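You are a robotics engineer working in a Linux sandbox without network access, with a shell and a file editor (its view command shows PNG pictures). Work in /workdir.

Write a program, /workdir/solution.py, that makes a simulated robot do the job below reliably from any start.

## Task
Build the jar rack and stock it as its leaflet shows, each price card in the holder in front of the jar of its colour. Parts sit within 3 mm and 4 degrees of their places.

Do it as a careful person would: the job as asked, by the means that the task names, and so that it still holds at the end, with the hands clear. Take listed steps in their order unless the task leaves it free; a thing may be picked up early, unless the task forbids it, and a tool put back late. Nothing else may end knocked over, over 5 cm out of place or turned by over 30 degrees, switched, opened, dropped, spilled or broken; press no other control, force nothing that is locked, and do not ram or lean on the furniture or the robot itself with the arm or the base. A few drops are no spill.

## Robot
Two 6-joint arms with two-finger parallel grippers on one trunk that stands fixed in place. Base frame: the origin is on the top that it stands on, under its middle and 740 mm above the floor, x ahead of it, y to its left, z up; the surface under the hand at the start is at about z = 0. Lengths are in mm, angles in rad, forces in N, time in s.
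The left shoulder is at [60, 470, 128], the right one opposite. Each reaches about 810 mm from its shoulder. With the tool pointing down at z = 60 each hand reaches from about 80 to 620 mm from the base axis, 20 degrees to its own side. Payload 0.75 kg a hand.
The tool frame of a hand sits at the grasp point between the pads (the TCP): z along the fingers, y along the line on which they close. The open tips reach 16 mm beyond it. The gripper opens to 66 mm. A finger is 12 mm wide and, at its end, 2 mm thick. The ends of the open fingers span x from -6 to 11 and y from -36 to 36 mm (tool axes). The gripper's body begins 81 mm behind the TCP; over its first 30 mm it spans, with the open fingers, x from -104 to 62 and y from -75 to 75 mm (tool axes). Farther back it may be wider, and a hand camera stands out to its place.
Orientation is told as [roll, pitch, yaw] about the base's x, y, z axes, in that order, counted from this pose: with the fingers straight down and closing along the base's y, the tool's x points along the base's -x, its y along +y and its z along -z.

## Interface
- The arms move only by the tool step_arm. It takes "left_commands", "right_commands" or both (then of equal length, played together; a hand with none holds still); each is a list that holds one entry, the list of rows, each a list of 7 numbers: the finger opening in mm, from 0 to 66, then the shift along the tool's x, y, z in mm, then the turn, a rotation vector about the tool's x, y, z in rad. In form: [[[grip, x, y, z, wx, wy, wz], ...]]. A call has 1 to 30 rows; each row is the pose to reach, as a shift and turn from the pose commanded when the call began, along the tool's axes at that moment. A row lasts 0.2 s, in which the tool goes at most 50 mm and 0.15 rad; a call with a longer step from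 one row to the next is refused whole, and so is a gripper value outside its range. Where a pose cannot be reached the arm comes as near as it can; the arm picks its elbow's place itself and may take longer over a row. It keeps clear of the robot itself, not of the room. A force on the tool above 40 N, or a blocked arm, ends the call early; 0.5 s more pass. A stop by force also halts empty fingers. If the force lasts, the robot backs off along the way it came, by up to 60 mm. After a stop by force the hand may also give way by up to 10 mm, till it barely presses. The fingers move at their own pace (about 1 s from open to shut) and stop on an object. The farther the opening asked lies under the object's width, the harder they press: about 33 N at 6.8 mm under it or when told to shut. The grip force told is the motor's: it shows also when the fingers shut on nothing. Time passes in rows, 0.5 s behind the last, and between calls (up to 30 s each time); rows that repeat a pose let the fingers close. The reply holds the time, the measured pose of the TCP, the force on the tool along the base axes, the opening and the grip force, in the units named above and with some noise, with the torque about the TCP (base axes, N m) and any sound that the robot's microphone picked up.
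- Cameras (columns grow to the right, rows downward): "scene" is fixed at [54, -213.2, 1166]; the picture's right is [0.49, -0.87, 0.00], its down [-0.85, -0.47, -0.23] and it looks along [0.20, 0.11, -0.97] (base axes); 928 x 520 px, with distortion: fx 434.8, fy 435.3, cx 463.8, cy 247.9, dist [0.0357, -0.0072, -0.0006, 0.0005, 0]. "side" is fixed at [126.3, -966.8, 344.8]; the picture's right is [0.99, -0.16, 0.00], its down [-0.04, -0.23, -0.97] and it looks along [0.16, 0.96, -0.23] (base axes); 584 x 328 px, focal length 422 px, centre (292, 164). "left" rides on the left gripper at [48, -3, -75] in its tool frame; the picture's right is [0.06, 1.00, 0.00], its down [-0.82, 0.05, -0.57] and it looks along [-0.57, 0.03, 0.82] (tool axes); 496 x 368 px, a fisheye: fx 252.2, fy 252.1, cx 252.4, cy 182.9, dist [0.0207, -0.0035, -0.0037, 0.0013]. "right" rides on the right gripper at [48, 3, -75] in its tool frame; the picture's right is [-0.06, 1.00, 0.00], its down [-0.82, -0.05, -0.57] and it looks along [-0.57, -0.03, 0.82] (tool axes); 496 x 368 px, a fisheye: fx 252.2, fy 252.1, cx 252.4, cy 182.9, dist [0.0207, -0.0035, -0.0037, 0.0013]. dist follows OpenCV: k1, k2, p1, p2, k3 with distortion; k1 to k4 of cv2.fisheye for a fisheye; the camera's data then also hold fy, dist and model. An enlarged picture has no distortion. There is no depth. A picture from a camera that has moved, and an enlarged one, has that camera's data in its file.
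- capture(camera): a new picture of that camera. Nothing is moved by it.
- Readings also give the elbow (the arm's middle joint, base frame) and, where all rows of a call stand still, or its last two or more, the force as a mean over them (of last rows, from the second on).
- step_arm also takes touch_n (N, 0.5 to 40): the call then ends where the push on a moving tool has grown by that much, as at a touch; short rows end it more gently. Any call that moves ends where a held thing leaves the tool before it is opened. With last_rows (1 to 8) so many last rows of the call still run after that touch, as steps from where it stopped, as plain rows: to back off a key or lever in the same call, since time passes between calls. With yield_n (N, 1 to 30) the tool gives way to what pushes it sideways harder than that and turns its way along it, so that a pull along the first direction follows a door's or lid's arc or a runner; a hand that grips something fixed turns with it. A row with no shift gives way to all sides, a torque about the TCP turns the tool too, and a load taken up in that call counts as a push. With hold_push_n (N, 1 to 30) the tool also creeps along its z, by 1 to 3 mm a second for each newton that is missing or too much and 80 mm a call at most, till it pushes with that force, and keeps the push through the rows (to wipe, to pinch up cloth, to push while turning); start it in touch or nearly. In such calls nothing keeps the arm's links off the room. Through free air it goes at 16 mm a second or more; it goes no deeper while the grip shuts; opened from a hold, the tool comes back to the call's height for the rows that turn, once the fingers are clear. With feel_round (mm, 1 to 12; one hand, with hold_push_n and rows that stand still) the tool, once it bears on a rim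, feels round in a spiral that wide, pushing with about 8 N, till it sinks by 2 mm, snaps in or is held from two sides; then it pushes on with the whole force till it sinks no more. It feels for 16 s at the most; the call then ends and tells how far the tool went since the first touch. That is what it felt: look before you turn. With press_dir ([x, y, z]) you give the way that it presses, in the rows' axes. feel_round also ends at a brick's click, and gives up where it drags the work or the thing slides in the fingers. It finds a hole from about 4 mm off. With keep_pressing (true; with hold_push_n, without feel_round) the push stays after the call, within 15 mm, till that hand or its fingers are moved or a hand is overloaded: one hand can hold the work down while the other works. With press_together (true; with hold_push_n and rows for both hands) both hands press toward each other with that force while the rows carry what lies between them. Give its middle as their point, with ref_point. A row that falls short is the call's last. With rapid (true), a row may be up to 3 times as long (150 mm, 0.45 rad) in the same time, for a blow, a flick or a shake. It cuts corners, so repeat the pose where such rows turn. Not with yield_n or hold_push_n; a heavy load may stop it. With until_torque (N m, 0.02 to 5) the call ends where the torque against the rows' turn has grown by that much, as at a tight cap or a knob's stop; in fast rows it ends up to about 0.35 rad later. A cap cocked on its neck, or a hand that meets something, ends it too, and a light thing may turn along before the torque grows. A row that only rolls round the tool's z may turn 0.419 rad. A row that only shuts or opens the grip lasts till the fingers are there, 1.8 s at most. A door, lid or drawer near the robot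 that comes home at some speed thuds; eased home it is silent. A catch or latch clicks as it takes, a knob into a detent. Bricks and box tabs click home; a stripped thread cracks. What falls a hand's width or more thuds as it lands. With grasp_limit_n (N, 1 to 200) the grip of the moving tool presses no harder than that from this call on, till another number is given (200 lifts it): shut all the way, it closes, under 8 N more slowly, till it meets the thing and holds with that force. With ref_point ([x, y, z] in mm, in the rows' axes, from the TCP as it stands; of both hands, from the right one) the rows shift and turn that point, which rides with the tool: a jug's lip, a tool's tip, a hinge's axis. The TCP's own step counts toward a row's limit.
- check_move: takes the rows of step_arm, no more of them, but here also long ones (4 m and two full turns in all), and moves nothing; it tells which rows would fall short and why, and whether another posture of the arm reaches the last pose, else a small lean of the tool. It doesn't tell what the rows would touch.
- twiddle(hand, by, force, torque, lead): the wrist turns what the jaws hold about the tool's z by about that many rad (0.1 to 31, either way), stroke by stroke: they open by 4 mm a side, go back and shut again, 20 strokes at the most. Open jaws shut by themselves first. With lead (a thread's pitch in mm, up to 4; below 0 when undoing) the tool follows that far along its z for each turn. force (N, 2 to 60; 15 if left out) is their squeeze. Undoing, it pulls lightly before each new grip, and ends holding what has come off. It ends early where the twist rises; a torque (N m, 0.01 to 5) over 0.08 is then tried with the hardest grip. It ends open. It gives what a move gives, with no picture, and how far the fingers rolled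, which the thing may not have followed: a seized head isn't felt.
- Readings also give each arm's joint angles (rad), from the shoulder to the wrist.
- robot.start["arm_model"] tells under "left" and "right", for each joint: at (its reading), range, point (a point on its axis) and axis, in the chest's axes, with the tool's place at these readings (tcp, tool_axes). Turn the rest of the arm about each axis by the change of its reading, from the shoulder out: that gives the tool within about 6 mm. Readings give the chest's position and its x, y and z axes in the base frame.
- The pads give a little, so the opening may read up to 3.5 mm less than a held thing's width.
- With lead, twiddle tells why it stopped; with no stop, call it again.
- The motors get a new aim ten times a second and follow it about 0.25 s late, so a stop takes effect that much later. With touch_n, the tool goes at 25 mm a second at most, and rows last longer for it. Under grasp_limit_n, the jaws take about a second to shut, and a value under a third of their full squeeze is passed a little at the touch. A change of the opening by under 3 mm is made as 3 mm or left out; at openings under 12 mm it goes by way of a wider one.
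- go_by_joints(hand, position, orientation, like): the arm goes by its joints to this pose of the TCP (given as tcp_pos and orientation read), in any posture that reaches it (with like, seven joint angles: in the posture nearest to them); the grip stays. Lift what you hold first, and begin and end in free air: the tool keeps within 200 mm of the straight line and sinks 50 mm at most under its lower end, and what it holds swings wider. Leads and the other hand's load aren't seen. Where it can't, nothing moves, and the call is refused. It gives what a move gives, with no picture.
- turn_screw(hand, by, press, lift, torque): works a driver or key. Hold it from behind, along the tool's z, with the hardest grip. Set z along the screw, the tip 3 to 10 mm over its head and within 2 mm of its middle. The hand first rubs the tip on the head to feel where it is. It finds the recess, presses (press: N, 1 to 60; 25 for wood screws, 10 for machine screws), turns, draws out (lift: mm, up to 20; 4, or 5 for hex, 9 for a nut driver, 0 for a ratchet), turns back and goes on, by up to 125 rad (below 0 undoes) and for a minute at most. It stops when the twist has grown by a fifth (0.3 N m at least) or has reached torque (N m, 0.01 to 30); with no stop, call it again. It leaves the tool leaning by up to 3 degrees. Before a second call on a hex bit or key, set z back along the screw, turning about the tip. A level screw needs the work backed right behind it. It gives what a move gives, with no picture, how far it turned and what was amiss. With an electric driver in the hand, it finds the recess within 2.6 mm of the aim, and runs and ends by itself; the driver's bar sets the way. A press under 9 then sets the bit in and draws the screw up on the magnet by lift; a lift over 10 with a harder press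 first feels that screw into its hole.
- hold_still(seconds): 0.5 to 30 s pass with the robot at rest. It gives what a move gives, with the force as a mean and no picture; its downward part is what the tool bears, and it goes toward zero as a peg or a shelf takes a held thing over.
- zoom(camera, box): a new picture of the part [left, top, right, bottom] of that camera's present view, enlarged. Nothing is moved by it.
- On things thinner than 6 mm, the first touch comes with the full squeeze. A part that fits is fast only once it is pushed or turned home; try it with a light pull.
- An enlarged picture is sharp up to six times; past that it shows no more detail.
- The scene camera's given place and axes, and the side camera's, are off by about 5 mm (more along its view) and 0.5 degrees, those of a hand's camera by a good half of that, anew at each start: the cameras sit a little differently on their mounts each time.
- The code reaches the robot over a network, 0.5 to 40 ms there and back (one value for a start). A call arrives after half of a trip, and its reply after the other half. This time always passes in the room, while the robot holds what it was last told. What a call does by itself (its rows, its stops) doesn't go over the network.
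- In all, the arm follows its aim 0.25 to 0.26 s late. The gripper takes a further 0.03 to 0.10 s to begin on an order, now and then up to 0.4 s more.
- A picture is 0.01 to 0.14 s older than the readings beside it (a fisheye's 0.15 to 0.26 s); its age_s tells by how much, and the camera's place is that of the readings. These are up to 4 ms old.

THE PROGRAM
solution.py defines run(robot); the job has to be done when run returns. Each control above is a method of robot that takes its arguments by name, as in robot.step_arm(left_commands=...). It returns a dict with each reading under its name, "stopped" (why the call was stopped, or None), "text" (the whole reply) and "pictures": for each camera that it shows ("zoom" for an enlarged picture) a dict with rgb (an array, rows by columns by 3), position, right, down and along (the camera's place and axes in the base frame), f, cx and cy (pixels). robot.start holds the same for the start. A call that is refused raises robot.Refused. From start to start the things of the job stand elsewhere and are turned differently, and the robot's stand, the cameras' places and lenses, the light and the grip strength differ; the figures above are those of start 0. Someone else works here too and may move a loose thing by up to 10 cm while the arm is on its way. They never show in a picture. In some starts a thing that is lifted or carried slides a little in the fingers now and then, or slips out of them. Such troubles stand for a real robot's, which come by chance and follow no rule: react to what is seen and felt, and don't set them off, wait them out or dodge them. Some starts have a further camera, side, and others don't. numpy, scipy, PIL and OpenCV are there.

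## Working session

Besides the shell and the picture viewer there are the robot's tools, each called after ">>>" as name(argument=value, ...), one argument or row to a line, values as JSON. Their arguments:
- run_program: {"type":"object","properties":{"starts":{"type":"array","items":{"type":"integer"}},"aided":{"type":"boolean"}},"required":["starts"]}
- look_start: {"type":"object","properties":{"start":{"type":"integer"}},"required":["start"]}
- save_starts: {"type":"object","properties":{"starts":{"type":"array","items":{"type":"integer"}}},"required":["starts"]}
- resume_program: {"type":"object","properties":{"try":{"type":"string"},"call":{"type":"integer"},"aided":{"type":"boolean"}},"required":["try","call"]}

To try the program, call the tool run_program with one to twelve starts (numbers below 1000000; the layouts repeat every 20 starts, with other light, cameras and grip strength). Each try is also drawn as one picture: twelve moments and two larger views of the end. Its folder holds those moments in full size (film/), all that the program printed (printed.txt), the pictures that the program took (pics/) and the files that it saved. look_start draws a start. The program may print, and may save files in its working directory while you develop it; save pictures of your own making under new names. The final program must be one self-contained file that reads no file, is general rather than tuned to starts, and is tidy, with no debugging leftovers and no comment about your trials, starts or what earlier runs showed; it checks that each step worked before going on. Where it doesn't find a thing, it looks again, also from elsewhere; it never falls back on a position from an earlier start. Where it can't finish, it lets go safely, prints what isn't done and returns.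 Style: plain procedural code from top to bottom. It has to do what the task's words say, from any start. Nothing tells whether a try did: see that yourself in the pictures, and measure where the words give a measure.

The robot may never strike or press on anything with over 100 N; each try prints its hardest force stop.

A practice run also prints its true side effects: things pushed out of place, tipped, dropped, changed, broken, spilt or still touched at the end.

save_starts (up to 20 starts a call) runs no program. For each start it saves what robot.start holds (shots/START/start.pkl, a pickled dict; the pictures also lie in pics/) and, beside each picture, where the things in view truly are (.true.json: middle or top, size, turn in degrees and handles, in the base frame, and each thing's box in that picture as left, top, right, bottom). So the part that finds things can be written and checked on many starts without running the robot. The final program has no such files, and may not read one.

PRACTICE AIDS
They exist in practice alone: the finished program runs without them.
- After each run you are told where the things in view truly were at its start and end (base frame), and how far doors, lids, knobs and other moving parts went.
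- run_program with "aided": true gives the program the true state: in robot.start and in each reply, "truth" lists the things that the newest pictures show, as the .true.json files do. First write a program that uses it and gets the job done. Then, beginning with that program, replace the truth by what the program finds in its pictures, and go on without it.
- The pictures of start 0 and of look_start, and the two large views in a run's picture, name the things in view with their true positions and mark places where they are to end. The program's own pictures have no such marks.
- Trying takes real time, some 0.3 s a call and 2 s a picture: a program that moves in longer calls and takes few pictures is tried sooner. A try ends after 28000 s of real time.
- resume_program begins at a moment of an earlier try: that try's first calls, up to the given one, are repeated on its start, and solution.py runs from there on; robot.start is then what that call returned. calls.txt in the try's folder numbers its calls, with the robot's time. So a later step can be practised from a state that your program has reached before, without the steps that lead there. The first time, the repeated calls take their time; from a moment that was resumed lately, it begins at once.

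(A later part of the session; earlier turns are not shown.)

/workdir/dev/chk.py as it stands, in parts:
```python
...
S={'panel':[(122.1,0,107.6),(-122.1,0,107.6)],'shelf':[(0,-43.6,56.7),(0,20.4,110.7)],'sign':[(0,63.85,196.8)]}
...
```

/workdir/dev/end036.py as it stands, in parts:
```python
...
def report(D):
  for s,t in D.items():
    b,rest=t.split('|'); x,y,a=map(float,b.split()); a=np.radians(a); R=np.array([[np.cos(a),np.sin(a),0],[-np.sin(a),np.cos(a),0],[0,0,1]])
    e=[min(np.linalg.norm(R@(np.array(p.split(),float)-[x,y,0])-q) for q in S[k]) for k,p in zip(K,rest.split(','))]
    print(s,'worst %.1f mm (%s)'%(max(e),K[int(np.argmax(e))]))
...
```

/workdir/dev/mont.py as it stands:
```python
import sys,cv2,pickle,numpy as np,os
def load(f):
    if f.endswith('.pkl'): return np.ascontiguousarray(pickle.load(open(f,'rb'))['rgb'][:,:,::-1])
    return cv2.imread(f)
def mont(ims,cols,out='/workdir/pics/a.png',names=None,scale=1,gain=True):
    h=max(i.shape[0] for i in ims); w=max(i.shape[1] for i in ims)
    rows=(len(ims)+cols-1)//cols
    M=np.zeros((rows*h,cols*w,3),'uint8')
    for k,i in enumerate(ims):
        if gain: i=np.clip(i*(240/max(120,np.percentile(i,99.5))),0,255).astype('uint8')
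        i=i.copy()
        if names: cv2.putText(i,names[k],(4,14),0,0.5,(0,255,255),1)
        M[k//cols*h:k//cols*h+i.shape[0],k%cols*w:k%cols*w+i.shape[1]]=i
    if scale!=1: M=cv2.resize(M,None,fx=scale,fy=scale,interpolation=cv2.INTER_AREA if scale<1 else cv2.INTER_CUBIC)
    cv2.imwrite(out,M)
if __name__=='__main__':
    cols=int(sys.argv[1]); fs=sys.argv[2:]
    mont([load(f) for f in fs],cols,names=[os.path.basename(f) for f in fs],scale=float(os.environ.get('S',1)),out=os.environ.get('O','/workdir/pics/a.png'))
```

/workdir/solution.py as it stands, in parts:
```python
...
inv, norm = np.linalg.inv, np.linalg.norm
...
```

View /workdir/pics/a.png

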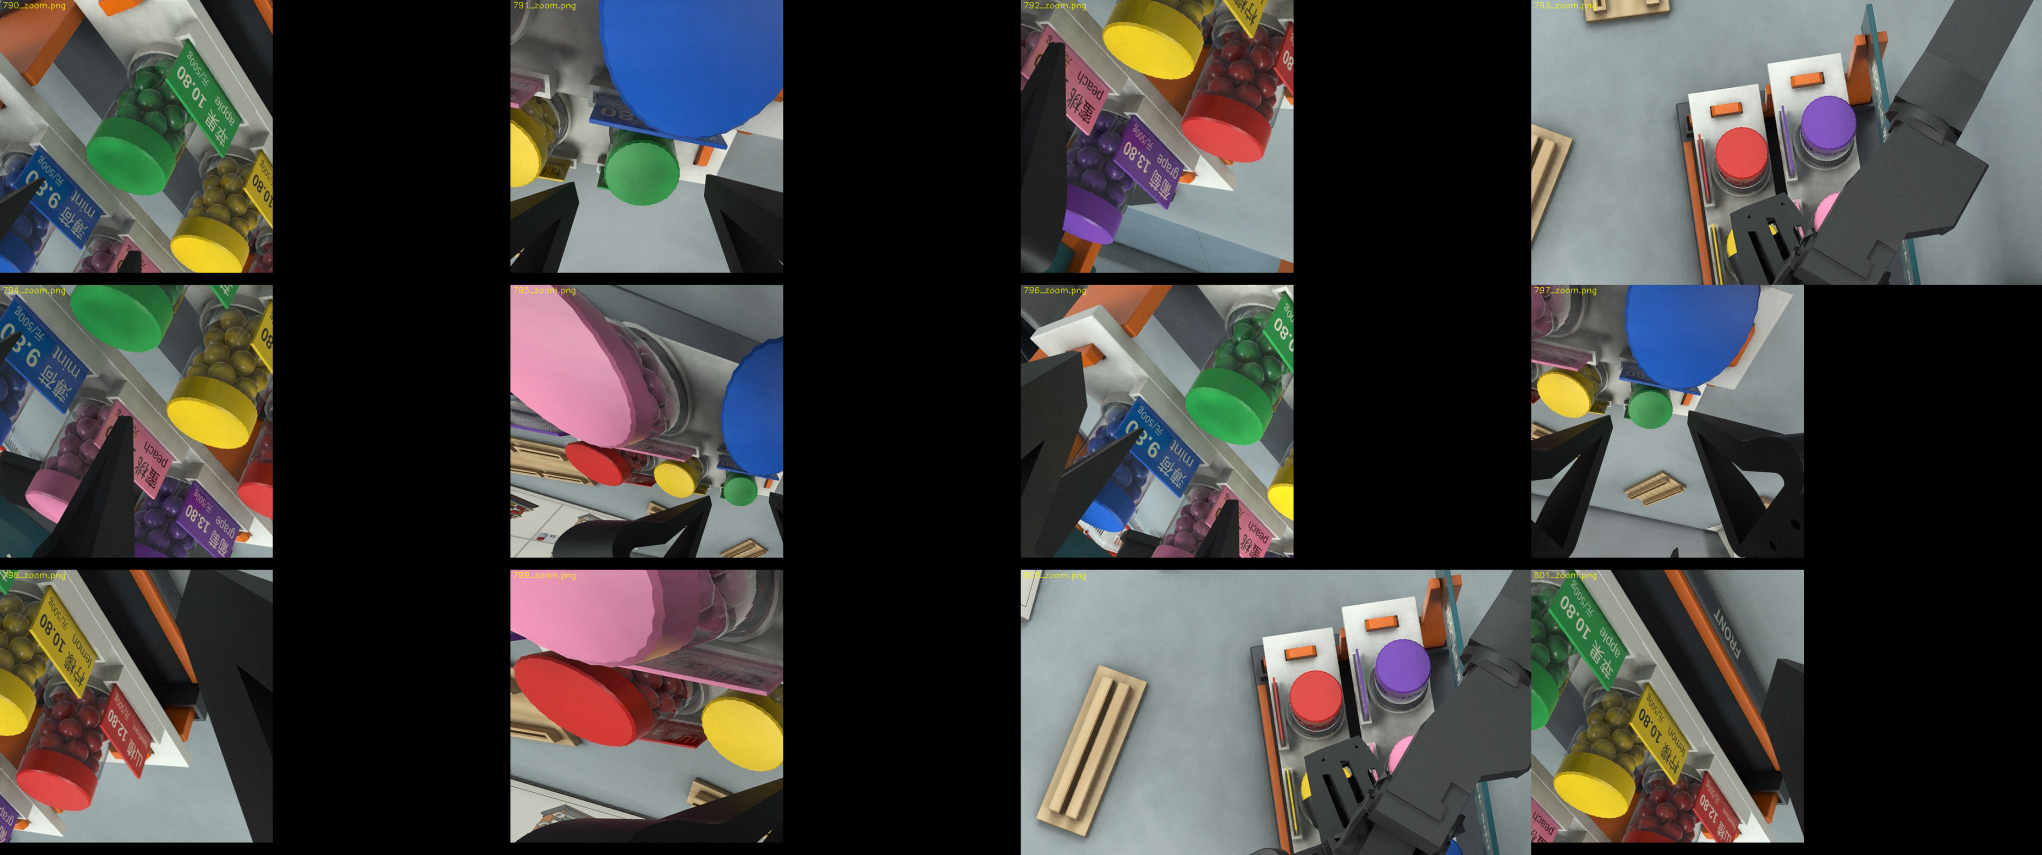

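>>> run_program(
  starts=[92,93,94,95,96,97,98,99,100,101,102,103],
  aided=false,
)

```text
start 92: the program ran to its end; ended at 1112 s after 789 calls; force stops 0; side effects: none; picture: runs/037_start92/film.png
truly, at the start (base frame, mm): jar rack base middle [213.0, -208.0, 15.0], turned 144.0 degrees; stepped side panel middle [489.0, 109.0, 104.0], turned -69.0 degrees; stepped side panel middle [514.0, 44.0, 104.0], turned -69.0 degrees; jar shelf middle [162.0, 135.0, 9.0], turned -84.0 degrees; jar shelf middle [315.0, 152.0, 9.0], turned -108.0 degrees; rack sign middle [502.0, -178.0, 36.0], turned -68.0 degrees; red sweet jar middle [356.0, -500.0, 30.0], turned -68.0 degrees; red price card middle [448.0, -601.0, 25.0], turned -85.0 degrees; yellow sweet jar middle [227.0, -429.0, 30.0], turned 56.0 degrees; green sweet jar middle [347.0, -407.0, 30.0], turned -111.0 degrees; green price card middle [437.0, -466.0, 25.0], turned -85.0 degrees; purple sweet jar middle [244.0, -616.0, 30.0], turned -69.0 degrees; pink sweet jar middle [371.0, -586.0, 30.0], turned -110.0 degrees; pink price card middle [443.0, -533.0, 25.0], turned -85.0 degrees; blue sweet jar middle [240.0, -522.0, 30.0], turned -55.0 degrees; blue price card middle [480.0, -462.0, 25.0], turned -85.0 degrees
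truly, at the end (base frame, mm): jar rack base middle [213.0, -208.0, 15.0], turned 144.0 degrees; stepped side panel middle [115.0, -136.0, 108.0], turned 144.0 degrees; stepped side panel middle [312.0, -280.0, 108.0], turned 144.0 degrees; jar shelf middle [201.0, -225.0, 111.0], turned 144.0 degrees; jar shelf middle [239.0, -172.0, 57.0], turned 144.0 degrees; rack sign middle [175.0, -259.0, 197.0], turned 144.0 degrees; red sweet jar middle [293.0, -219.0, 86.0], turned 76.0 degrees; red price card middle [311.0, -194.0, 73.0], turned 144.0 degrees; yellow sweet jar middle [236.0, -176.0, 86.0], turned 155.0 degrees; yellow price card middle [253.0, -152.0, 73.0], turned 144.0 degrees; green sweet jar middle [178.0, -133.0, 86.0], turned 32.0 degrees; green price card middle [195.0, -109.0, 73.0], turned 144.0 degrees; purple sweet jar middle [257.0, -271.0, 140.0], turned 30.0 degrees; purple price card middle [273.0, -247.0, 127.0], turned 144.0 degrees; pink sweet jar middle [198.0, -228.0, 140.0], turned 78.0 degrees; pink price card middle [215.0, -205.0, 127.0], turned 144.0 degrees
Setback: the shelf 1 is not where it was.
The rack is built and stocked.

start 93: the program ran to its end; ended at 1056 s after 793 calls; force stops 0; side effects: none; picture: runs/037_start93/film.png
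truly, at the start (base frame, mm): jar rack base middle [351.0, -10.0, 15.0], turned -89.0 degrees; stepped side panel middle [516.0, 266.0, 104.0], turned -85.0 degrees; stepped side panel middle [522.0, 196.0, 104.0], turned -85.0 degrees; jar shelf middle [151.0, 87.0, 9.0], turned 96.0 degrees; jar shelf middle [374.0, 427.0, 9.0], turned -153.0 degrees; rack sign middle [503.0, -77.0, 36.0], turned -85.0 degrees; red sweet jar middle [317.0, -327.0, 30.0], turned -110.0 degrees; red price card middle [451.0, -410.0, 25.0], turned -87.0 degrees; yellow sweet jar middle [162.0, -136.0, 30.0], turned -124.0 degrees; yellow price card middle [493.0, -408.0, 25.0], turned -87.0 degrees; green sweet jar middle [346.0, -226.0, 30.0], turned -114.0 degrees; green price card middle [444.0, -274.0, 25.0], turned -87.0 degrees; purple sweet jar middle [184.0, -281.0, 30.0], turned -122.0 degrees; purple price card middle [490.0, -340.0, 25.0], turned -87.0 degrees; pink sweet jar middle [262.0, -416.0, 30.0], turned -87.0 degrees; pink price card middle [447.0, -342.0, 25.0], turned -87.0 degrees
truly, at the end (base frame, mm): jar rack base middle [351.0, -10.0, 15.0], turned -89.0 degrees; stepped side panel middle [354.0, -132.0, 108.0], turned -89.0 degrees; stepped side panel middle [348.0, 112.0, 108.0], turned -89.0 degrees; jar shelf middle [372.0, -10.0, 111.0], turned -89.0 degrees; jar shelf middle [307.0, -12.0, 57.0], turned -89.0 degrees; rack sign middle [415.0, -10.0, 197.0], turned -89.0 degrees; red sweet jar middle [311.0, 61.0, 86.0], turned 161.0 degrees; red price card middle [281.0, 59.0, 73.0], turned -89.0 degrees; yellow sweet jar middle [313.0, -12.0, 86.0], turned 102.0 degrees; yellow price card middle [282.0, -13.0, 73.0], turned -88.0 degrees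; green sweet jar middle [314.0, -84.0, 86.0], turned 157.0 degrees; green price card middle [284.0, -85.0, 73.0], turned -88.0 degrees; purple sweet jar middle [375.0, 61.0, 140.0], turned -76.0 degrees; purple price card middle [346.0, 61.0, 127.0], turned -89.0 degrees; pink sweet jar middle [377.0, -10.0, 140.0], turned 154.0 degrees; pink price card middle [347.0, -11.0, 127.0], turned -89.0 degrees
Setback: the shelf 2 has slipped out of the fingers.
The rack is built and stocked.

start 94: the program ran to its end; ended at 1015 s after 758 calls; force stops 0; side effects: none; picture: runs/037_start94/film.png
truly, at the start (base frame, mm): jar rack base middle [337.0, -30.0, 15.0], turned -90.0 degrees; stepped side panel middle [507.0, 257.0, 104.0], turned -110.0 degrees; stepped side panel middle [484.0, 191.0, 104.0], turned -110.0 degrees; jar shelf middle [122.0, 162.0, 9.0], turned -100.0 degrees; jar shelf middle [259.0, 305.0, 9.0], turned -84.0 degrees; rack sign middle [462.0, -16.0, 36.0], turned -88.0 degrees; red sweet jar middle [285.0, -320.0, 30.0], turned -106.0 degrees; red price card middle [417.0, -371.0, 25.0], turned -85.0 degrees; yellow sweet jar middle [194.0, -140.0, 30.0], turned -97.0 degrees; yellow price card middle [460.0, -367.0, 25.0], turned -85.0 degrees; green sweet jar middle [322.0, -245.0, 30.0], turned -109.0 degrees; green price card middle [404.0, -235.0, 25.0], turned -85.0 degrees; purple sweet jar middle [101.0, -339.0, 30.0], turned 64.0 degrees; purple price card middle [453.0, -299.0, 25.0], turned -85.0 degrees; pink sweet jar middle [199.0, -381.0, 30.0], turned -86.0 degrees; pink price card middle [411.0, -303.0, 25.0], turned -85.0 degrees
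truly, at the end (base frame, mm): jar rack base middle [337.0, -30.0, 15.0], turned -90.0 degrees; stepped side panel middle [338.0, -151.0, 108.0], turned -90.0 degrees; stepped side panel middle [337.0, 93.0, 108.0], turned -90.0 degrees; jar shelf middle [358.0, -30.0, 111.0], turned -90.0 degrees; jar shelf middle [294.0, -29.0, 57.0], turned -90.0 degrees; rack sign middle [401.0, -29.0, 197.0], turned -90.0 degrees; red sweet jar middle [299.0, 43.0, 86.0], turned 150.0 degrees; red price card middle [269.0, 43.0, 73.0], turned -90.0 degrees; yellow sweet jar middle [300.0, -29.0, 86.0], turned -82.0 degrees; yellow price card middle [270.0, -30.0, 73.0], turned -89.0 degrees; green sweet jar middle [300.0, -101.0, 86.0], turned 162.0 degrees; green price card middle [270.0, -102.0, 73.0], turned -89.0 degrees; purple sweet jar middle [363.0, 43.0, 140.0], turned 170.0 degrees; purple price card middle [333.0, 43.0, 127.0], turned -90.0 degrees; pink sweet jar middle [364.0, -30.0, 140.0], turned 127.0 degrees; pink price card middle [333.0, -30.0, 127.0], turned -89.0 degrees
The rack is built and stocked.

start 95: the program ran to its end; ended at 1252 s after 936 calls; force stops 0; side effects: none; picture: runs/037_start95/film.png
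truly, at the start (base frame, mm): jar rack base middle [311.0, -136.0, 15.0], turned 6.0 degrees; stepped side panel middle [548.0, 165.0, 104.0], turned -65.0 degrees; stepped side panel middle [578.0, 101.0, 104.0], turned -65.0 degrees; jar shelf middle [123.0, 193.0, 9.0], turned 152.0 degrees; jar shelf middle [384.0, 163.0, 9.0], turned -81.0 degrees; rack sign middle [522.0, -123.0, 36.0], turned -90.0 degrees; red sweet jar middle [368.0, -409.0, 30.0], turned 34.0 degrees; red price card middle [456.0, -473.0, 25.0], turned -80.0 degrees; yellow sweet jar middle [269.0, -310.0, 30.0], turned -89.0 degrees; yellow price card middle [498.0, -465.0, 25.0], turned -80.0 degrees; green sweet jar middle [364.0, -335.0, 30.0], turned -79.0 degrees; green price card middle [432.0, -339.0, 25.0], turned -80.0 degrees; purple sweet jar middle [251.0, -511.0, 30.0], turned -117.0 degrees; purple price card middle [486.0, -398.0, 25.0], turned -80.0 degrees; pink sweet jar middle [351.0, -500.0, 30.0], turned -87.0 degrees; pink price card middle [444.0, -406.0, 25.0], turned -80.0 degrees
truly, at the end (base frame, mm): jar rack base middle [311.0, -136.0, 15.0], turned 6.0 degrees; stepped side panel middle [432.0, -122.0, 108.0], turned 6.0 degrees; stepped side panel middle [189.0, -149.0, 108.0], turned 6.0 degrees; jar shelf middle [316.0, -179.0, 57.0], turned 7.0 degrees; jar shelf middle [309.0, -115.0, 111.0], turned 6.0 degrees; rack sign middle [304.0, -72.0, 197.0], turned 6.0 degrees; red sweet jar middle [244.0, -182.0, 86.0], turned 26.0 degrees; red price card middle [247.0, -212.0, 73.0], turned 6.0 degrees; yellow sweet jar middle [314.0, -174.0, 86.0], turned -129.0 degrees; yellow price card middle [319.0, -203.0, 73.0], turned 6.0 degrees; green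 sweet jar middle [386.0, -165.0, 86.0], turned -73.0 degrees; green price card middle [390.0, -195.0, 73.0], turned 6.0 degrees; purple sweet jar middle [237.0, -117.0, 140.0], turned -126.0 degrees; purple price card middle [241.0, -147.0, 127.0], turned 6.0 degrees; pink sweet jar middle [308.0, -111.0, 140.0], turned -66.0 degrees; pink price card middle [312.0, -139.0, 127.0], turned 6.0 degrees
Setback: the shelf 2 has slipped out of the fingers.
Setback: the sign cannot be set down as it is held.
The purple card has slid in the fingers.
The rack is built and stocked.

start 96: the program ran to its end; ended at 1539 s after 1087 calls; force stops 0; side effects: none; picture: runs/037_start96/film.png
truly, at the start (base frame, mm): jar rack base middle [258.0, -41.0, 15.0], turned -177.0 degrees; stepped side panel middle [449.0, 307.0, 104.0], turned -71.0 degrees; stepped side panel middle [471.0, 241.0, 104.0], turned -71.0 degrees; jar shelf middle [172.0, 230.0, 9.0], turned 83.0 degrees; jar shelf middle [275.0, 386.0, 9.0], turned -91.0 degrees; rack sign middle [457.0, 2.0, 36.0], turned -88.0 degrees; red sweet jar middle [260.0, -259.0, 30.0], turned -86.0 degrees; red price card middle [402.0, -363.0, 25.0], turned -82.0 degrees; yellow sweet jar middle [199.0, -174.0, 30.0], turned -78.0 degrees; yellow price card middle [444.0, -357.0, 25.0], turned -82.0 degrees; green sweet jar middle [301.0, -184.0, 30.0], turned -47.0 degrees; green price card middle [383.0, -228.0, 25.0], turned -82.0 degrees; purple sweet jar middle [76.0, -277.0, 30.0], turned -98.0 degrees; purple price card middle [435.0, -289.0, 25.0], turned -82.0 degrees; pink sweet jar middle [257.0, -368.0, 30.0], turned -94.0 degrees; pink price card middle [392.0, -295.0,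 25.0], turned -82.0 degrees
truly, at the end (base frame, mm): jar rack base middle [258.0, -41.0, 15.0], turned -177.0 degrees; stepped side panel middle [137.0, -49.0, 108.0], turned -177.0 degrees; stepped side panel middle [380.0, -35.0, 108.0], turned -177.0 degrees; jar shelf middle [257.0, 2.0, 57.0], turned -177.0 degrees; jar shelf middle [260.0, -62.0, 111.0], turned -177.0 degrees; rack sign middle [262.0, -105.0, 197.0], turned -177.0 degrees; red sweet jar middle [330.0, 1.0, 86.0], turned -177.0 degrees; red price card middle [327.0, 31.0, 73.0], turned -177.0 degrees; yellow sweet jar middle [257.0, -4.0, 86.0], turned 106.0 degrees; yellow price card middle [256.0, 27.0, 73.0], turned -176.0 degrees; green sweet jar middle [185.0, -8.0, 86.0], turned 118.0 degrees; green price card middle [184.0, 22.0, 73.0], turned -177.0 degrees; purple sweet jar middle [332.0, -62.0, 140.0], turned 54.0 degrees; purple price card middle [330.0, -33.0, 127.0], turned -176.0 degrees; pink sweet jar middle [260.0, -68.0, 140.0], turned 3.0 degrees; pink price card middle [259.0, -38.0, 127.0], turned -177.0 degrees
Setback: the shelf 1 has slipped out of the fingers.
Setback: the shelf 2 has slipped out of the fingers.
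Setback: the shelf 2 is not where it was.
The rack is built and stocked.

start 97: the program ran to its end; ended at 1230 s after 886 calls; force stops 0; side effects: none; picture: runs/037_start97/film.png
truly, at the start (base frame, mm): jar rack base middle [304.0, -48.0, 15.0], turned -174.0 degrees; stepped side panel middle [476.0, 259.0, 104.0], turned -67.0 degrees; stepped side panel middle [504.0, 195.0, 104.0], turned -67.0 degrees; jar shelf middle [193.0, 265.0, 9.0], turned -88.0 degrees; jar shelf middle [304.0, 343.0, 9.0], turned -78.0 degrees; rack sign middle [510.0, -24.0, 36.0], turned -89.0 degrees; red sweet jar middle [327.0, -298.0, 30.0], turned -76.0 degrees; red price card middle [430.0, -418.0, 25.0], turned -81.0 degrees; yellow sweet jar middle [193.0, -213.0, 30.0], turned -85.0 degrees; yellow price card middle [472.0, -412.0, 25.0], turned -81.0 degrees; green sweet jar middle [375.0, -199.0, 30.0], turned -76.0 degrees; green price card middle [409.0, -284.0, 25.0], turned -81.0 degrees; purple sweet jar middle [169.0, -306.0, 30.0], turned -86.0 degrees; purple price card middle [462.0, -345.0, 25.0], turned -81.0 degrees; pink sweet jar middle [291.0, -379.0, 30.0], turned 25.0 degrees; pink price card middle [419.0, -351.0, 25.0], turned -81.0 degrees
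truly, at the end (base frame, mm): jar rack base middle [304.0, -48.0, 15.0], turned -174.0 degrees; stepped side panel middle [183.0, -61.0, 108.0], turned -174.0 degrees; stepped side panel middle [425.0, -37.0, 108.0], turned -174.0 degrees; jar shelf middle [306.0, -68.0, 111.0], turned -174.0 degrees; jar shelf middle [300.0, -4.0, 57.0], turned -174.0 degrees; rack sign middle [310.0, -112.0, 197.0], turned -174.0 degrees; red sweet jar middle [372.0, -1.0, 86.0], turned -107.0 degrees; red price card middle [369.0, 28.0, 73.0], turned -174.0 degrees; yellow sweet jar middle [301.0, -9.0, 86.0], turned 67.0 degrees; yellow price card middle [297.0, 20.0, 73.0], turned -174.0 degrees; green sweet jar middle [229.0, -17.0, 86.0], turned 122.0 degrees; green price card middle [226.0, 13.0, 73.0], turned -174.0 degrees; purple sweet jar middle [377.0, -66.0, 140.0], turned 158.0 degrees; purple price card middle [375.0, -37.0, 127.0], turned -174.0 degrees; pink sweet jar middle [307.0, -74.0, 140.0], turned 61.0 degrees; pink price card middle [304.0, -44.0, 127.0], turned -174.0 degrees
Setback: the purple jar is not where it was.
The rack is built and stocked.

start 98: the program ran to its end; ended at 1019 s after 789 calls; force stops 0; side effects: none; picture: runs/037_start98/film.png
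truly, at the start (base frame, mm): jar rack base middle [226.0, -27.0, 15.0], turned 61.0 degrees; stepped side panel middle [478.0, 256.0, 104.0], turned -63.0 degrees; stepped side panel middle [510.0, 193.0, 104.0], turned -63.0 degrees; jar shelf middle [218.0, 369.0, 9.0], turned 79.0 degrees; jar shelf middle [323.0, 335.0, 9.0], turned -89.0 degrees; rack sign middle [456.0, -79.0, 36.0], turned -77.0 degrees; red sweet jar middle [339.0, -308.0, 30.0], turned -92.0 degrees; red price card middle [402.0, -405.0, 25.0], turned -93.0 degrees; yellow sweet jar middle [242.0, -242.0, 30.0], turned -87.0 degrees; yellow price card middle [444.0, -407.0, 25.0], turned -93.0 degrees; green sweet jar middle [318.0, -245.0, 30.0], turned -90.0 degrees; green price card middle [409.0, -269.0, 25.0], turned -93.0 degrees; purple sweet jar middle [199.0, -334.0, 30.0], turned -61.0 degrees; purple price card middle [448.0, -339.0, 25.0], turned -93.0 degrees; pink sweet jar middle [253.0, -422.0, 30.0], turned -86.0 degrees; pink price card middle [405.0, -337.0, 25.0], turned -93.0 degrees
truly, at the end (base frame, mm): jar rack base middle [226.0, -27.0, 15.0], turned 61.0 degrees; stepped side panel middle [285.0, 80.0, 108.0], turned 61.0 degrees; stepped side panel middle [168.0, -134.0, 108.0], turned 61.0 degrees; jar shelf middle [266.0, -48.0, 57.0], turned 61.0 degrees; jar shelf middle [208.0, -17.0, 111.0], turned 61.0 degrees; rack sign middle [170.0, 3.0, 197.0], turned 61.0 degrees; red sweet jar middle [227.0, -108.0, 86.0], turned -61.0 degrees; red price card middle [252.0, -123.0, 73.0], turned 61.0 degrees; yellow sweet jar middle [261.0, -45.0, 86.0], turned -101.0 degrees; yellow price card middle [287.0, -60.0, 73.0], turned 61.0 degrees; green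 sweet jar middle [296.0, 18.0, 86.0], turned -74.0 degrees; green price card middle [322.0, 4.0, 73.0], turned 61.0 degrees; purple sweet jar middle [169.0, -78.0, 140.0], turned -90.0 degrees; purple price card middle [195.0, -91.0, 127.0], turned 61.0 degrees; pink sweet jar middle [204.0, -15.0, 140.0], turned -114.0 degrees; pink price card middle [230.0, -28.0, 127.0], turned 61.0 degrees
The rack is built and stocked.

start 99: the program ran to its end; ended at 1250 s after 899 calls; force stops 0; side effects: none; picture: runs/037_start99/film.png
truly, at the start (base frame, mm): jar rack base middle [208.0, -196.0, 15.0], turned 166.0 degrees; stepped side panel middle [502.0, 108.0, 104.0], turned -86.0 degrees; stepped side panel middle [506.0, 39.0, 104.0], turned -86.0 degrees; jar shelf middle [221.0, 133.0, 9.0], turned -79.0 degrees; jar shelf middle [341.0, 154.0, 9.0], turned -97.0 degrees; rack sign middle [437.0, -204.0, 36.0], turned -83.0 degrees; red sweet jar middle [353.0, -501.0, 30.0], turned -104.0 degrees; red price card middle [441.0, -620.0, 25.0], turned -82.0 degrees; yellow sweet jar middle [374.0, -357.0, 30.0], turned -61.0 degrees; yellow price card middle [483.0, -614.0, 25.0], turned -82.0 degrees; green sweet jar middle [238.0, -391.0, 30.0], turned -104.0 degrees; green price card middle [422.0, -486.0, 25.0], turned -82.0 degrees; purple sweet jar middle [163.0, -590.0, 30.0], turned 71.0 degrees; purple price card middle [474.0, -547.0, 25.0], turned -82.0 degrees; pink sweet jar middle [320.0, -623.0, 30.0], turned -95.0 degrees; pink price card middle [431.0, -553.0, 25.0], turned -82.0 degrees
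truly, at the end (base frame, mm): jar rack base middle [208.0, -196.0, 15.0], turned 166.0 degrees; stepped side panel middle [90.0, -165.0, 108.0], turned 166.0 degrees; stepped side panel middle [326.0, -225.0, 108.0], turned 166.0 degrees; jar shelf middle [204.0, -215.0, 111.0], turned 166.0 degrees; jar shelf middle [220.0, -152.0, 57.0], turned 166.0 degrees; rack sign middle [192.0, -257.0, 197.0], turned 166.0 degrees; red sweet jar middle [288.0, -175.0, 86.0], turned 76.0 degrees; red price card middle [296.0, -146.0, 73.0], turned 166.0 degrees; yellow sweet jar middle [218.0, -158.0, 86.0], turned 136.0 degrees; yellow price card middle [226.0, -128.0, 73.0], turned 166.0 degrees; green sweet jar middle [149.0, -139.0, 86.0], turned 17.0 degrees; green price card middle [156.0, -111.0, 73.0], turned 166.0 degrees; purple sweet jar middle [272.0, -238.0, 140.0], turned -153.0 degrees; purple price card middle [279.0, -209.0, 127.0], turned 166.0 degrees; pink sweet jar middle [203.0, -221.0, 140.0], turned -80.0 degrees; pink price card middle [210.0, -191.0, 127.0], turned 166.0 degrees
Setback: the shelf 2 is not where it was.
The rack is built and stocked.

start 100: the program ran to its end; ended at 1671 s after 1042 calls; force stops 0; side effects: none; picture: runs/037_start100/film.png
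truly, at the start (base frame, mm): jar rack base middle [227.0, 83.0, 15.0], turned 167.0 degrees; stepped side panel middle [535.0, 296.0, 104.0], turned -90.0 degrees; stepped side panel middle [535.0, 226.0, 104.0], turned -90.0 degrees; jar shelf middle [219.0, 369.0, 9.0], turned -92.0 degrees; jar shelf middle [344.0, 392.0, 9.0], turned -94.0 degrees; rack sign middle [475.0, 19.0, 36.0], turned -73.0 degrees; red sweet jar middle [320.0, -273.0, 30.0], turned -97.0 degrees; red price card middle [435.0, -336.0, 25.0], turned -90.0 degrees; yellow sweet jar middle [334.0, -81.0, 30.0], turned -112.0 degrees; yellow price card middle [478.0, -336.0, 25.0], turned -90.0 degrees; green sweet jar middle [216.0, -150.0, 30.0], turned -72.0 degrees; green price card middle [436.0, -200.0, 25.0], turned -90.0 degrees; purple sweet jar middle [143.0, -339.0, 30.0], turned -73.0 degrees; purple price card middle [478.0, -268.0, 25.0], turned -90.0 degrees; pink sweet jar middle [306.0, -381.0, 30.0], turned -84.0 degrees; pink price card middle [435.0, -268.0, 25.0], turned -90.0 degrees
truly, at the end (base frame, mm): jar rack base middle [227.0, 83.0, 15.0], turned 167.0 degrees; stepped side panel middle [108.0, 110.0, 108.0], turned 167.0 degrees; stepped side panel middle [346.0, 56.0, 108.0], turned 167.0 degrees; jar shelf middle [223.0, 64.0, 111.0], turned 167.0 degrees; jar shelf middle [237.0, 126.0, 57.0], turned 167.0 degrees; rack sign middle [213.0, 21.0, 197.0], turned 167.0 degrees; red sweet jar middle [306.0, 106.0, 86.0], turned 175.0 degrees; red price card middle [313.0, 134.0, 73.0], turned 167.0 degrees; yellow sweet jar middle [237.0, 122.0, 86.0], turned -79.0 degrees; yellow price card middle [243.0, 150.0, 73.0], turned 167.0 degrees; green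 sweet jar middle [167.0, 138.0, 86.0], turned 155.0 degrees; green price card middle [173.0, 166.0, 73.0], turned 167.0 degrees; purple sweet jar middle [291.0, 42.0, 140.0], turned -25.0 degrees; purple price card middle [299.0, 71.0, 127.0], turned 167.0 degrees; pink sweet jar middle [222.0, 60.0, 140.0], turned -67.0 degrees; pink price card middle [228.0, 88.0, 127.0], turned 167.0 degrees
The rack is built and stocked.

start 101: the program ran to its end; ended at 1110 s after 793 calls; force stops 0; side effects: none; picture: runs/037_start101/film.png
truly, at the start (base frame, mm): jar rack base middle [257.0, -76.0, 15.0], turned -174.0 degrees; stepped side panel middle [542.0, 226.0, 104.0], turned -120.0 degrees; stepped side panel middle [506.0, 165.0, 104.0], turned -120.0 degrees; jar shelf middle [133.0, 295.0, 9.0], turned 162.0 degrees; jar shelf middle [346.0, 224.0, 9.0], turned -95.0 degrees; rack sign middle [489.0, -82.0, 36.0], turned -103.0 degrees; red sweet jar middle [338.0, -371.0, 30.0], turned -147.0 degrees; red price card middle [462.0, -433.0, 25.0], turned -83.0 degrees; yellow sweet jar middle [152.0, -269.0, 30.0], turned -115.0 degrees; yellow price card middle [504.0, -428.0, 25.0], turned -83.0 degrees; green sweet jar middle [242.0, -255.0, 30.0], turned -108.0 degrees; green price card middle [446.0, -298.0, 25.0], turned -83.0 degrees; purple sweet jar middle [198.0, -459.0, 30.0], turned -178.0 degrees; purple price card middle [496.0, -360.0, 25.0], turned -83.0 degrees; pink sweet jar middle [326.0, -481.0, 30.0], turned -121.0 degrees; pink price card middle [454.0, -365.0, 25.0], turned -83.0 degrees
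truly, at the end (base frame, mm): jar rack base middle [257.0, -76.0, 15.0], turned -174.0 degrees; stepped side panel middle [136.0, -89.0, 108.0], turned -174.0 degrees; stepped side panel middle [378.0, -65.0, 108.0], turned -174.0 degrees; jar shelf middle [260.0, -97.0, 111.0], turned -174.0 degrees; jar shelf middle [253.0, -34.0, 57.0], turned -174.0 degrees; rack sign middle [263.0, -140.0, 197.0], turned -174.0 degrees; red sweet jar middle [325.0, -31.0, 86.0], turned -140.0 degrees; red price card middle [322.0, -2.0, 73.0], turned -174.0 degrees; yellow sweet jar middle [254.0, -38.0, 86.0], turned -22.0 degrees; yellow price card middle [251.0, -9.0, 73.0], turned -174.0 degrees; green sweet jar middle [183.0, -47.0, 86.0], turned 47.0 degrees; green price card middle [180.0, -16.0, 73.0], turned -174.0 degrees; purple sweet jar middle [333.0, -95.0, 140.0], turned -68.0 degrees; purple price card middle [329.0, -65.0, 127.0], turned -174.0 degrees; pink sweet jar middle [261.0, -102.0, 140.0], turned 79.0 degrees; pink price card middle [257.0, -73.0, 127.0], turned -174.0 degrees
The rack is built and stocked.

start 102: the program ran to its end; ended at 1198 s after 884 calls; force stops 0; side effects: none; picture: runs/037_start102/film.png
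truly, at the start (base frame, mm): jar rack base middle [245.0, -20.0, 15.0], turned 157.0 degrees; stepped side panel middle [526.0, 247.0, 104.0], turned -97.0 degrees; stepped side panel middle [517.0, 178.0, 104.0], turned -97.0 degrees; jar shelf middle [326.0, 360.0, 9.0], turned 83.0 degrees; jar shelf middle [580.0, 339.0, 9.0], turned -3.0 degrees; rack sign middle [472.0, -16.0, 36.0], turned -80.0 degrees; red sweet jar middle [320.0, -335.0, 30.0], turned -95.0 degrees; red price card middle [419.0, -382.0, 25.0], turned -100.0 degrees; yellow sweet jar middle [198.0, -248.0, 30.0], turned -125.0 degrees; yellow price card middle [461.0, -389.0, 25.0], turned -100.0 degrees; green sweet jar middle [307.0, -202.0, 30.0], turned -110.0 degrees; green price card middle [442.0, -248.0, 25.0], turned -100.0 degrees; purple sweet jar middle [235.0, -433.0, 30.0], turned -71.0 degrees; purple price card middle [473.0, -322.0, 25.0], turned -100.0 degrees; pink sweet jar middle [312.0, -415.0, 30.0], turned -145.0 degrees; pink price card middle [431.0, -315.0, 25.0], turned -100.0 degrees
truly, at the end (base frame, mm): jar rack base middle [245.0, -20.0, 15.0], turned 157.0 degrees; stepped side panel middle [133.0, 27.0, 108.0], turned 157.0 degrees; stepped side panel middle [358.0, -66.0, 108.0], turned 157.0 degrees; jar shelf middle [237.0, -38.0, 111.0], turned 157.0 degrees; jar shelf middle [262.0, 22.0, 57.0], turned 157.0 degrees; rack sign middle [220.0, -78.0, 197.0], turned 157.0 degrees; red sweet jar middle [327.0, -10.0, 86.0], turned 62.0 degrees; red price card middle [338.0, 18.0, 73.0], turned 158.0 degrees; yellow sweet jar middle [260.0, 18.0, 86.0], turned -163.0 degrees; yellow price card middle [271.0, 45.0, 73.0], turned 157.0 degrees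; green sweet jar middle [194.0, 46.0, 86.0], turned 35.0 degrees; green price card middle [205.0, 73.0, 73.0], turned 157.0 degrees; purple sweet jar middle [301.0, -71.0, 140.0], turned -34.0 degrees; purple price card middle [313.0, -43.0, 127.0], turned 157.0 degrees; pink sweet jar middle [236.0, -42.0, 140.0], turned -138.0 degrees; pink price card middle [247.0, -15.0, 127.0], turned 157.0 degrees
Setback: the green jar is not where it was.
The rack is built and stocked.

start 103: the program ran to its end; ended at 1228 s after 842 calls; force stops 0; side effects: none; picture: runs/037_start103/film.png
truly, at the start (base frame, mm): jar rack base middle [238.0, -155.0, 15.0], turned -170.0 degrees; stepped side panel middle [558.0, 171.0, 104.0], turned -81.0 degrees; stepped side panel middle [569.0, 102.0, 104.0], turned -81.0 degrees; jar shelf middle [126.0, 233.0, 9.0], turned 61.0 degrees; jar shelf middle [401.0, 187.0, 9.0], turned -91.0 degrees; rack sign middle [482.0, -115.0, 36.0], turned -96.0 degrees; red sweet jar middle [310.0, -403.0, 30.0], turned -89.0 degrees; red price card middle [404.0, -488.0, 25.0], turned -90.0 degrees; yellow sweet jar middle [176.0, -347.0, 30.0], turned -92.0 degrees; yellow price card middle [447.0, -488.0, 25.0], turned -90.0 degrees; green sweet jar middle [320.0, -334.0, 30.0], turned 94.0 degrees; green price card middle [403.0, -352.0, 25.0], turned -90.0 degrees; purple sweet jar middle [262.0, -528.0, 30.0], turned 34.0 degrees; purple price card middle [446.0, -420.0, 25.0], turned -90.0 degrees; pink sweet jar middle [342.0, -507.0, 30.0], turned -75.0 degrees; pink price card middle [404.0, -420.0, 25.0], turned -90.0 degrees
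truly, at the end (base frame, mm): jar rack base middle [239.0, -156.0, 15.0], turned -170.0 degrees; stepped side panel middle [119.0, -178.0, 108.0], turned -170.0 degrees; stepped side panel middle [359.0, -135.0, 108.0], turned -170.0 degrees; jar shelf middle [243.0, -176.0, 111.0], turned -170.0 degrees; jar shelf middle [232.0, -113.0, 57.0], turned -170.0 degrees; rack sign middle [250.0, -219.0, 197.0], turned -170.0 degrees; red sweet jar middle [304.0, -106.0, 86.0], turned -75.0 degrees; red price card middle [299.0, -76.0, 73.0], turned -170.0 degrees; yellow sweet jar middle [232.0, -118.0, 86.0], turned -7.0 degrees; yellow price card middle [227.0, -89.0, 73.0], turned -171.0 degrees; green sweet jar middle [162.0, -131.0, 86.0], turned -33.0 degrees; green price card middle [157.0, -101.0, 73.0], turned -171.0 degrees; purple sweet jar middle [315.0, -169.0, 140.0], turned 104.0 degrees; purple price card middle [309.0, -140.0, 127.0], turned -170.0 degrees; pink sweet jar middle [245.0, -181.0, 140.0], turned 146.0 degrees; pink price card middle [239.0, -152.0, 127.0], turned -170.0 degrees
Setback: the shelf 1 has slipped out of the fingers.
Setback: the green jar is not where it was.
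The rack is built and stocked.
```

```bash
cd /workdir; cat > dev/end037.py <<'E'
from end036 import report
D={
92:"213 -208 144|115 -136 108,312 -280 108,201 -225 111,239 -172 57,175 -259 197,293 -219 86,311 -194 73,236 -176 86,253 -152 73,178 -133 86,195 -109 73,257 -271 140,273 -247 127,198 -228 140,215 -205 127",
93:"351 -10 -89|354 -132 108,348 112 108,372 -10 111,307 -12 57,415 -10 197,311 61 86,281 59 73,313 -12 86,282 -13 73,314 -84 86,284 -85 73,375 61 140,346 61 127,377 -10 140,347 -11 127",
94:"337 -30 -90|338 -151 108,337 93 108,358 -30 111,294 -29 57,401 -29 197,299 43 86,269 43 73,300 -29 86,270 -30 73,300 -101 86,270 -102 73,363 43 140,333 43 127,364 -30 140,333 -30 127",
95:"311 -136 6|432 -122 108,189 -149 108,316 -179 57,309 -115 111,304 -72 197,244 -182 86,247 -212 73,314 -174 86,319 -203 73,386 -165 86,390 -195 73,237 -117 140,241 -147 127,308 -111 140,312 -139 127",
96:"258 -41 -177|137 -49 108,380 -35 108,257 2 57,260 -62 111,262 -105 197,330 1 86,327 31 73,257 -4 86,256 27 73,185 -8 86,184 22 73,332 -62 140,330 -33 127,260 -68 140,259 -38 127",
97:"304 -48 -174|183 -61 108,425 -37 108,306 -68 111,300 -4 57,310 -112 197,372 -1 86,369 28 73,301 -9 86,297 20 73,229 -17 86,226 13 73,377 -66 140,375 -37 127,307 -74 140,304 -44 127",
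98:"226 -27 61|285 80 108,168 -134 108,266 -48 57,208 -17 111,170 3 197,227 -108 86,252 -123 73,261 -45 86,287 -60 73,296 18 86,322 4 73,169 -78 140,195 -91 127,204 -15 140,230 -28 127",
99:"208 -196 166|90 -165 108,326 -225 108,204 -215 111,220 -152 57,192 -257 197,288 -175 86,296 -146 73,218 -158 86,226 -128 73,149 -139 86,156 -111 73,272 -238 140,279 -209 127,203 -221 140,210 -191 127",
100:"227 83 167|108 110 108,346 56 108,223 64 111,237 126 57,213 21 197,306 106 86,313 134 73,237 122 86,243 150 73,167 138 86,173 166 73,291 42 140,299 71 127,222 60 140,228 88 127",
101:"257 -76 -174|136 -89 108,378 -65 108,260 -97 111,253 -34 57,263 -140 197,325 -31 86,322 -2 73,254 -38 86,251 -9 73,183 -47 86,180 -16 73,333 -95 140,329 -65 127,261 -102 140,257 -73 127",
102:"245 -20 157|133 27 108,358 -66 108,237 -38 111,262 22 57,220 -78 197,327 -10 86,338 18 73,260 18 86,271 45 73,194 46 86,205 73 73,301 -71 140,313 -43 127,236 -42 140,247 -15 127",
103:"239 -156 -170|119 -178 108,359 -135 108,243 -176 111,232 -113 57,250 -219 197,304 -106 86,299 -76 73,232 -118 86,227 -89 73,162 -131 86,157 -101 73,315 -169 140,309 -140 127,245 -181 140,239 -152 127",
}
if __name__=='__main__': report(D)
E
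python3 dev/end037.py; python3 dev/blue.py 037; O=/workdir/pics/b.png S=0.5 python3 dev/mont.py 3 runs/037_start*/film/11_*.png; cmp solution.py runs/037_start103/solution.py && cmp solution.py runs/036_start80/solution.py && echo same; cat runs/03[67]_start*/printed.txt | sort | uniq -c
```

```text
92 worst 1.7 mm (green sweet)
93 worst 2.0 mm (yellow price)
94 worst 1.8 mm (yellow sweet)
95 worst 1.9 mm (green sweet)
96 worst 2.2 mm (red sweet)
97 worst 1.9 mm (panel)
98 worst 2.4 mm (red sweet)
99 worst 2.7 mm (green sweet)
100 worst 2.0 mm (yellow sweet)
101 worst 2.4 mm (green sweet)
102 worst 3.4 mm (red price)
103 worst 1.6 mm (pink sweet)
same
      2 Setback: the green jar is not where it was.
      1 Setback: the purple jar is not where it was.
      2 Setback: the shelf 1 has slipped out of the fingers.
      4 Setback: the shelf 1 is not where it was.
      4 Setback: the shelf 2 has slipped out of the fingers.
      4 Setback: the shelf 2 is not where it was.
      1 Setback: the sign cannot be set down as it is held.
      1 The panel 1 has slid in the fingers.
      1 The purple card has slid in the fingers.
      1 The purple jar has slid in the fingers.
     24 The rack is built and stocked.
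      2 The shelf 1 has slid in the fingers.
      1 The shelf 2 has slid in the fingers.
```

View /workdir/pics/a.png

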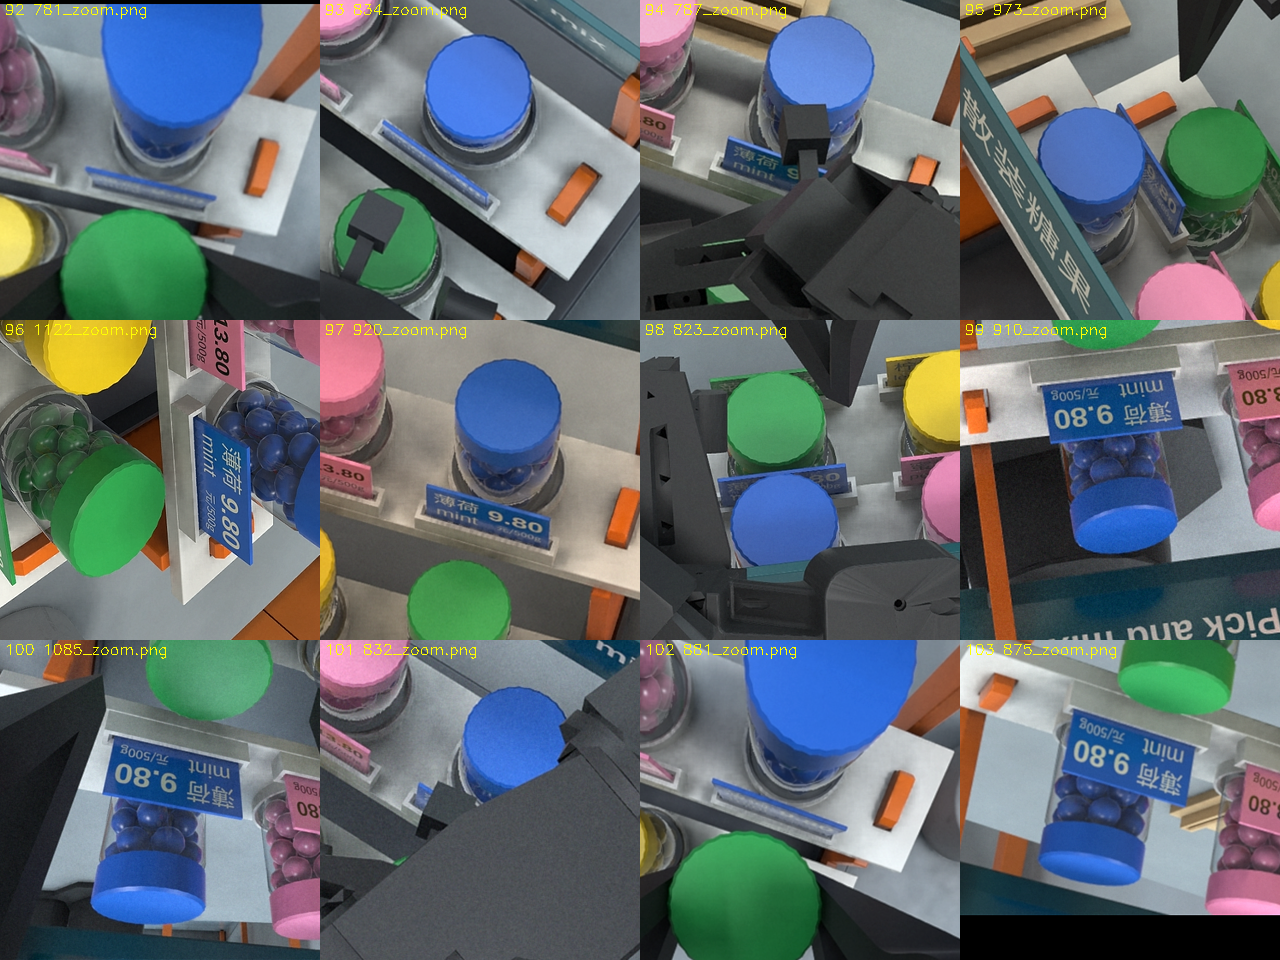

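View /workdir/pics/b.png

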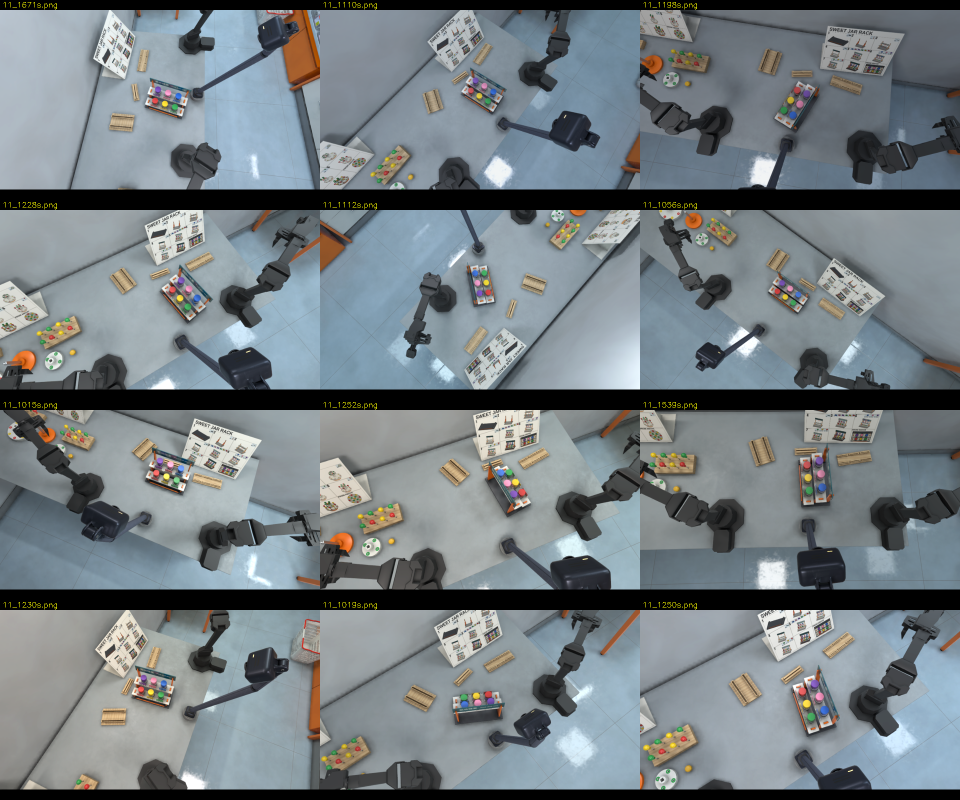

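```bash
cd /workdir; cmp solution.py runs/037_start103/solution.py && echo "solution.py is the tested file"; cat > dev/t2.py <<'E'
import numpy as np, itertools
from end036 import S,K,D as A
from end037 import D as B
np.set_printoptions(precision=1,suppress=True)
def offsets(t,dx=0,dy=0,da=0):
    b,rest=t.split('|'); x,y,a=map(float,b.split()); a=np.radians(a+da); R=np.array([[np.cos(a),np.sin(a),0],[-np.sin(a),np.cos(a),0],[0,0,1]])
    P=[R@(np.array(p.split(),float)-[x+dx,y+dy,0]) for p in rest.split(',')]
    return np.array([min((p-q for q in S[k]),key=np.linalg.norm) for k,p in zip(K,P)]),P
for s,t in {**A,**B}.items():
    g=np.linspace(-.5,.5,5)
    d=min(itertools.product(g,g,g),key=lambda d:(offsets(t,*d)[0][:2,:2]**2).sum())   # base pose within its rounding, from the two panels only
    E0,_=offsets(t); E,P=offsets(t,*d); low=2+int(P[3][2]<P[2][2]); up=5-low
    rel=np.r_[E0[5:11]-E0[low],E0[11:]-E0[up]]
    if np.linalg.norm(E0,axis=1).max()>2.5:
        print(s,'as rounded %.1f'%np.linalg.norm(E0,axis=1).max(),'| base set by the panels %.1f'%np.linalg.norm(E,axis=1).max(),np.array(d),'| on own shelf %.1f'%np.linalg.norm(rel,axis=1).max())
E
python3 dev/t2.py; grep -c . runs/037_start96/calls.txt; sed -n 1,4p runs/037_start96/calls.txt; for r in 036_start90 037_start93 037_start95 037_start96 037_start103; do echo $r; grep -n -i "left the tool\|stop" runs/$r/calls.txt | head -3; done
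```

```text
solution.py is the tested file
89 as rounded 2.8 | base set by the panels 2.3 [0.  0.5 0.2] | on own shelf 1.7
99 as rounded 2.7 | base set by the panels 2.0 [ 0.   0.5 -0.2] | on own shelf 1.3
102 as rounded 3.4 | base set by the panels 2.4 [0.5 0.5 0.5] | on own shelf 1.5
1087
1 1.8 s step_arm
2 2.9 s step_arm
3 6.1 s go_by_joints
4 8.7 s go_by_joints
036_start90
037_start93
037_start95
037_start96
037_start103
```

```bash
cd /workdir; for r in runs/03[15]_start*; do grep -v " pic " $r/log.txt 2>/dev/null | grep -B5 "slipped out" | cut -c1-110 | sed "s|^|$(basename $r) |"; done | head -60; S=0.9 python3 dev/mont.py 3 $(ls runs/037_start102/pics/*_zoom.png | awk -F/ '{split($NF,a,"_"); print a[1], $0}' | sort -n | tail -9 | head -3 | cut -d' ' -f2)
```

```text
031_start45  160  262 inspect shelf 1 [0.9, 284.4] [0.7 0.8 0.7]
031_start45  164  267 inspect shelf 1 [0.9, 289.0] [0.7 0.8 0.7]
031_start45  166  268 at grip shelf 1 [-0.1  0.1 -0.3] [-0.1 -0.3 -0.1]
031_start45  167  270 gap 57.2
031_start45  169  272    move left 4 stopped in row 5 (left hand): the held thing left the tool; the commanded pose is now
031_start45  169  272 SETBACK the shelf 1 has slipped out of the fingers send
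035_start69  206  323 inspect shelf 1 [0.9, 250.0] [0.7 0.7 0.6]
035_start69  209  327 inspect shelf 1 [0.9, 246.4] [0.7 0.7 0.6]
035_start69  211  329 at grip shelf 1 [ 0.1 -0.2  0.2] [-0.   0.4 -0.2]
035_start69  212  330 gap 57.2
035_start69  214  333    move left 4 stopped in row 5 (left hand): the held thing left the tool; the commanded pose is now
035_start69  214  333 SETBACK the shelf 1 has slipped out of the fingers send
035_start77  662 1143 inspect red jar [0.9, 87.2] [0.6 0.3 0.5]
035_start77  666 1149 inspect red jar [0.8, 82.4] [0.6 0.3 0.4]
035_start77  669 1152 at grip red jar [-0.3  0.1  0.3] [ 0.8 -0.1  0.5]
035_start77  670 1153 gap 39.5
035_start77  673 1161    move right 29 stopped in row 5 (right hand): the held thing left the tool; the commanded pose is 
035_start77  673 1161 SETBACK the red jar has slipped out of the fingers send
```

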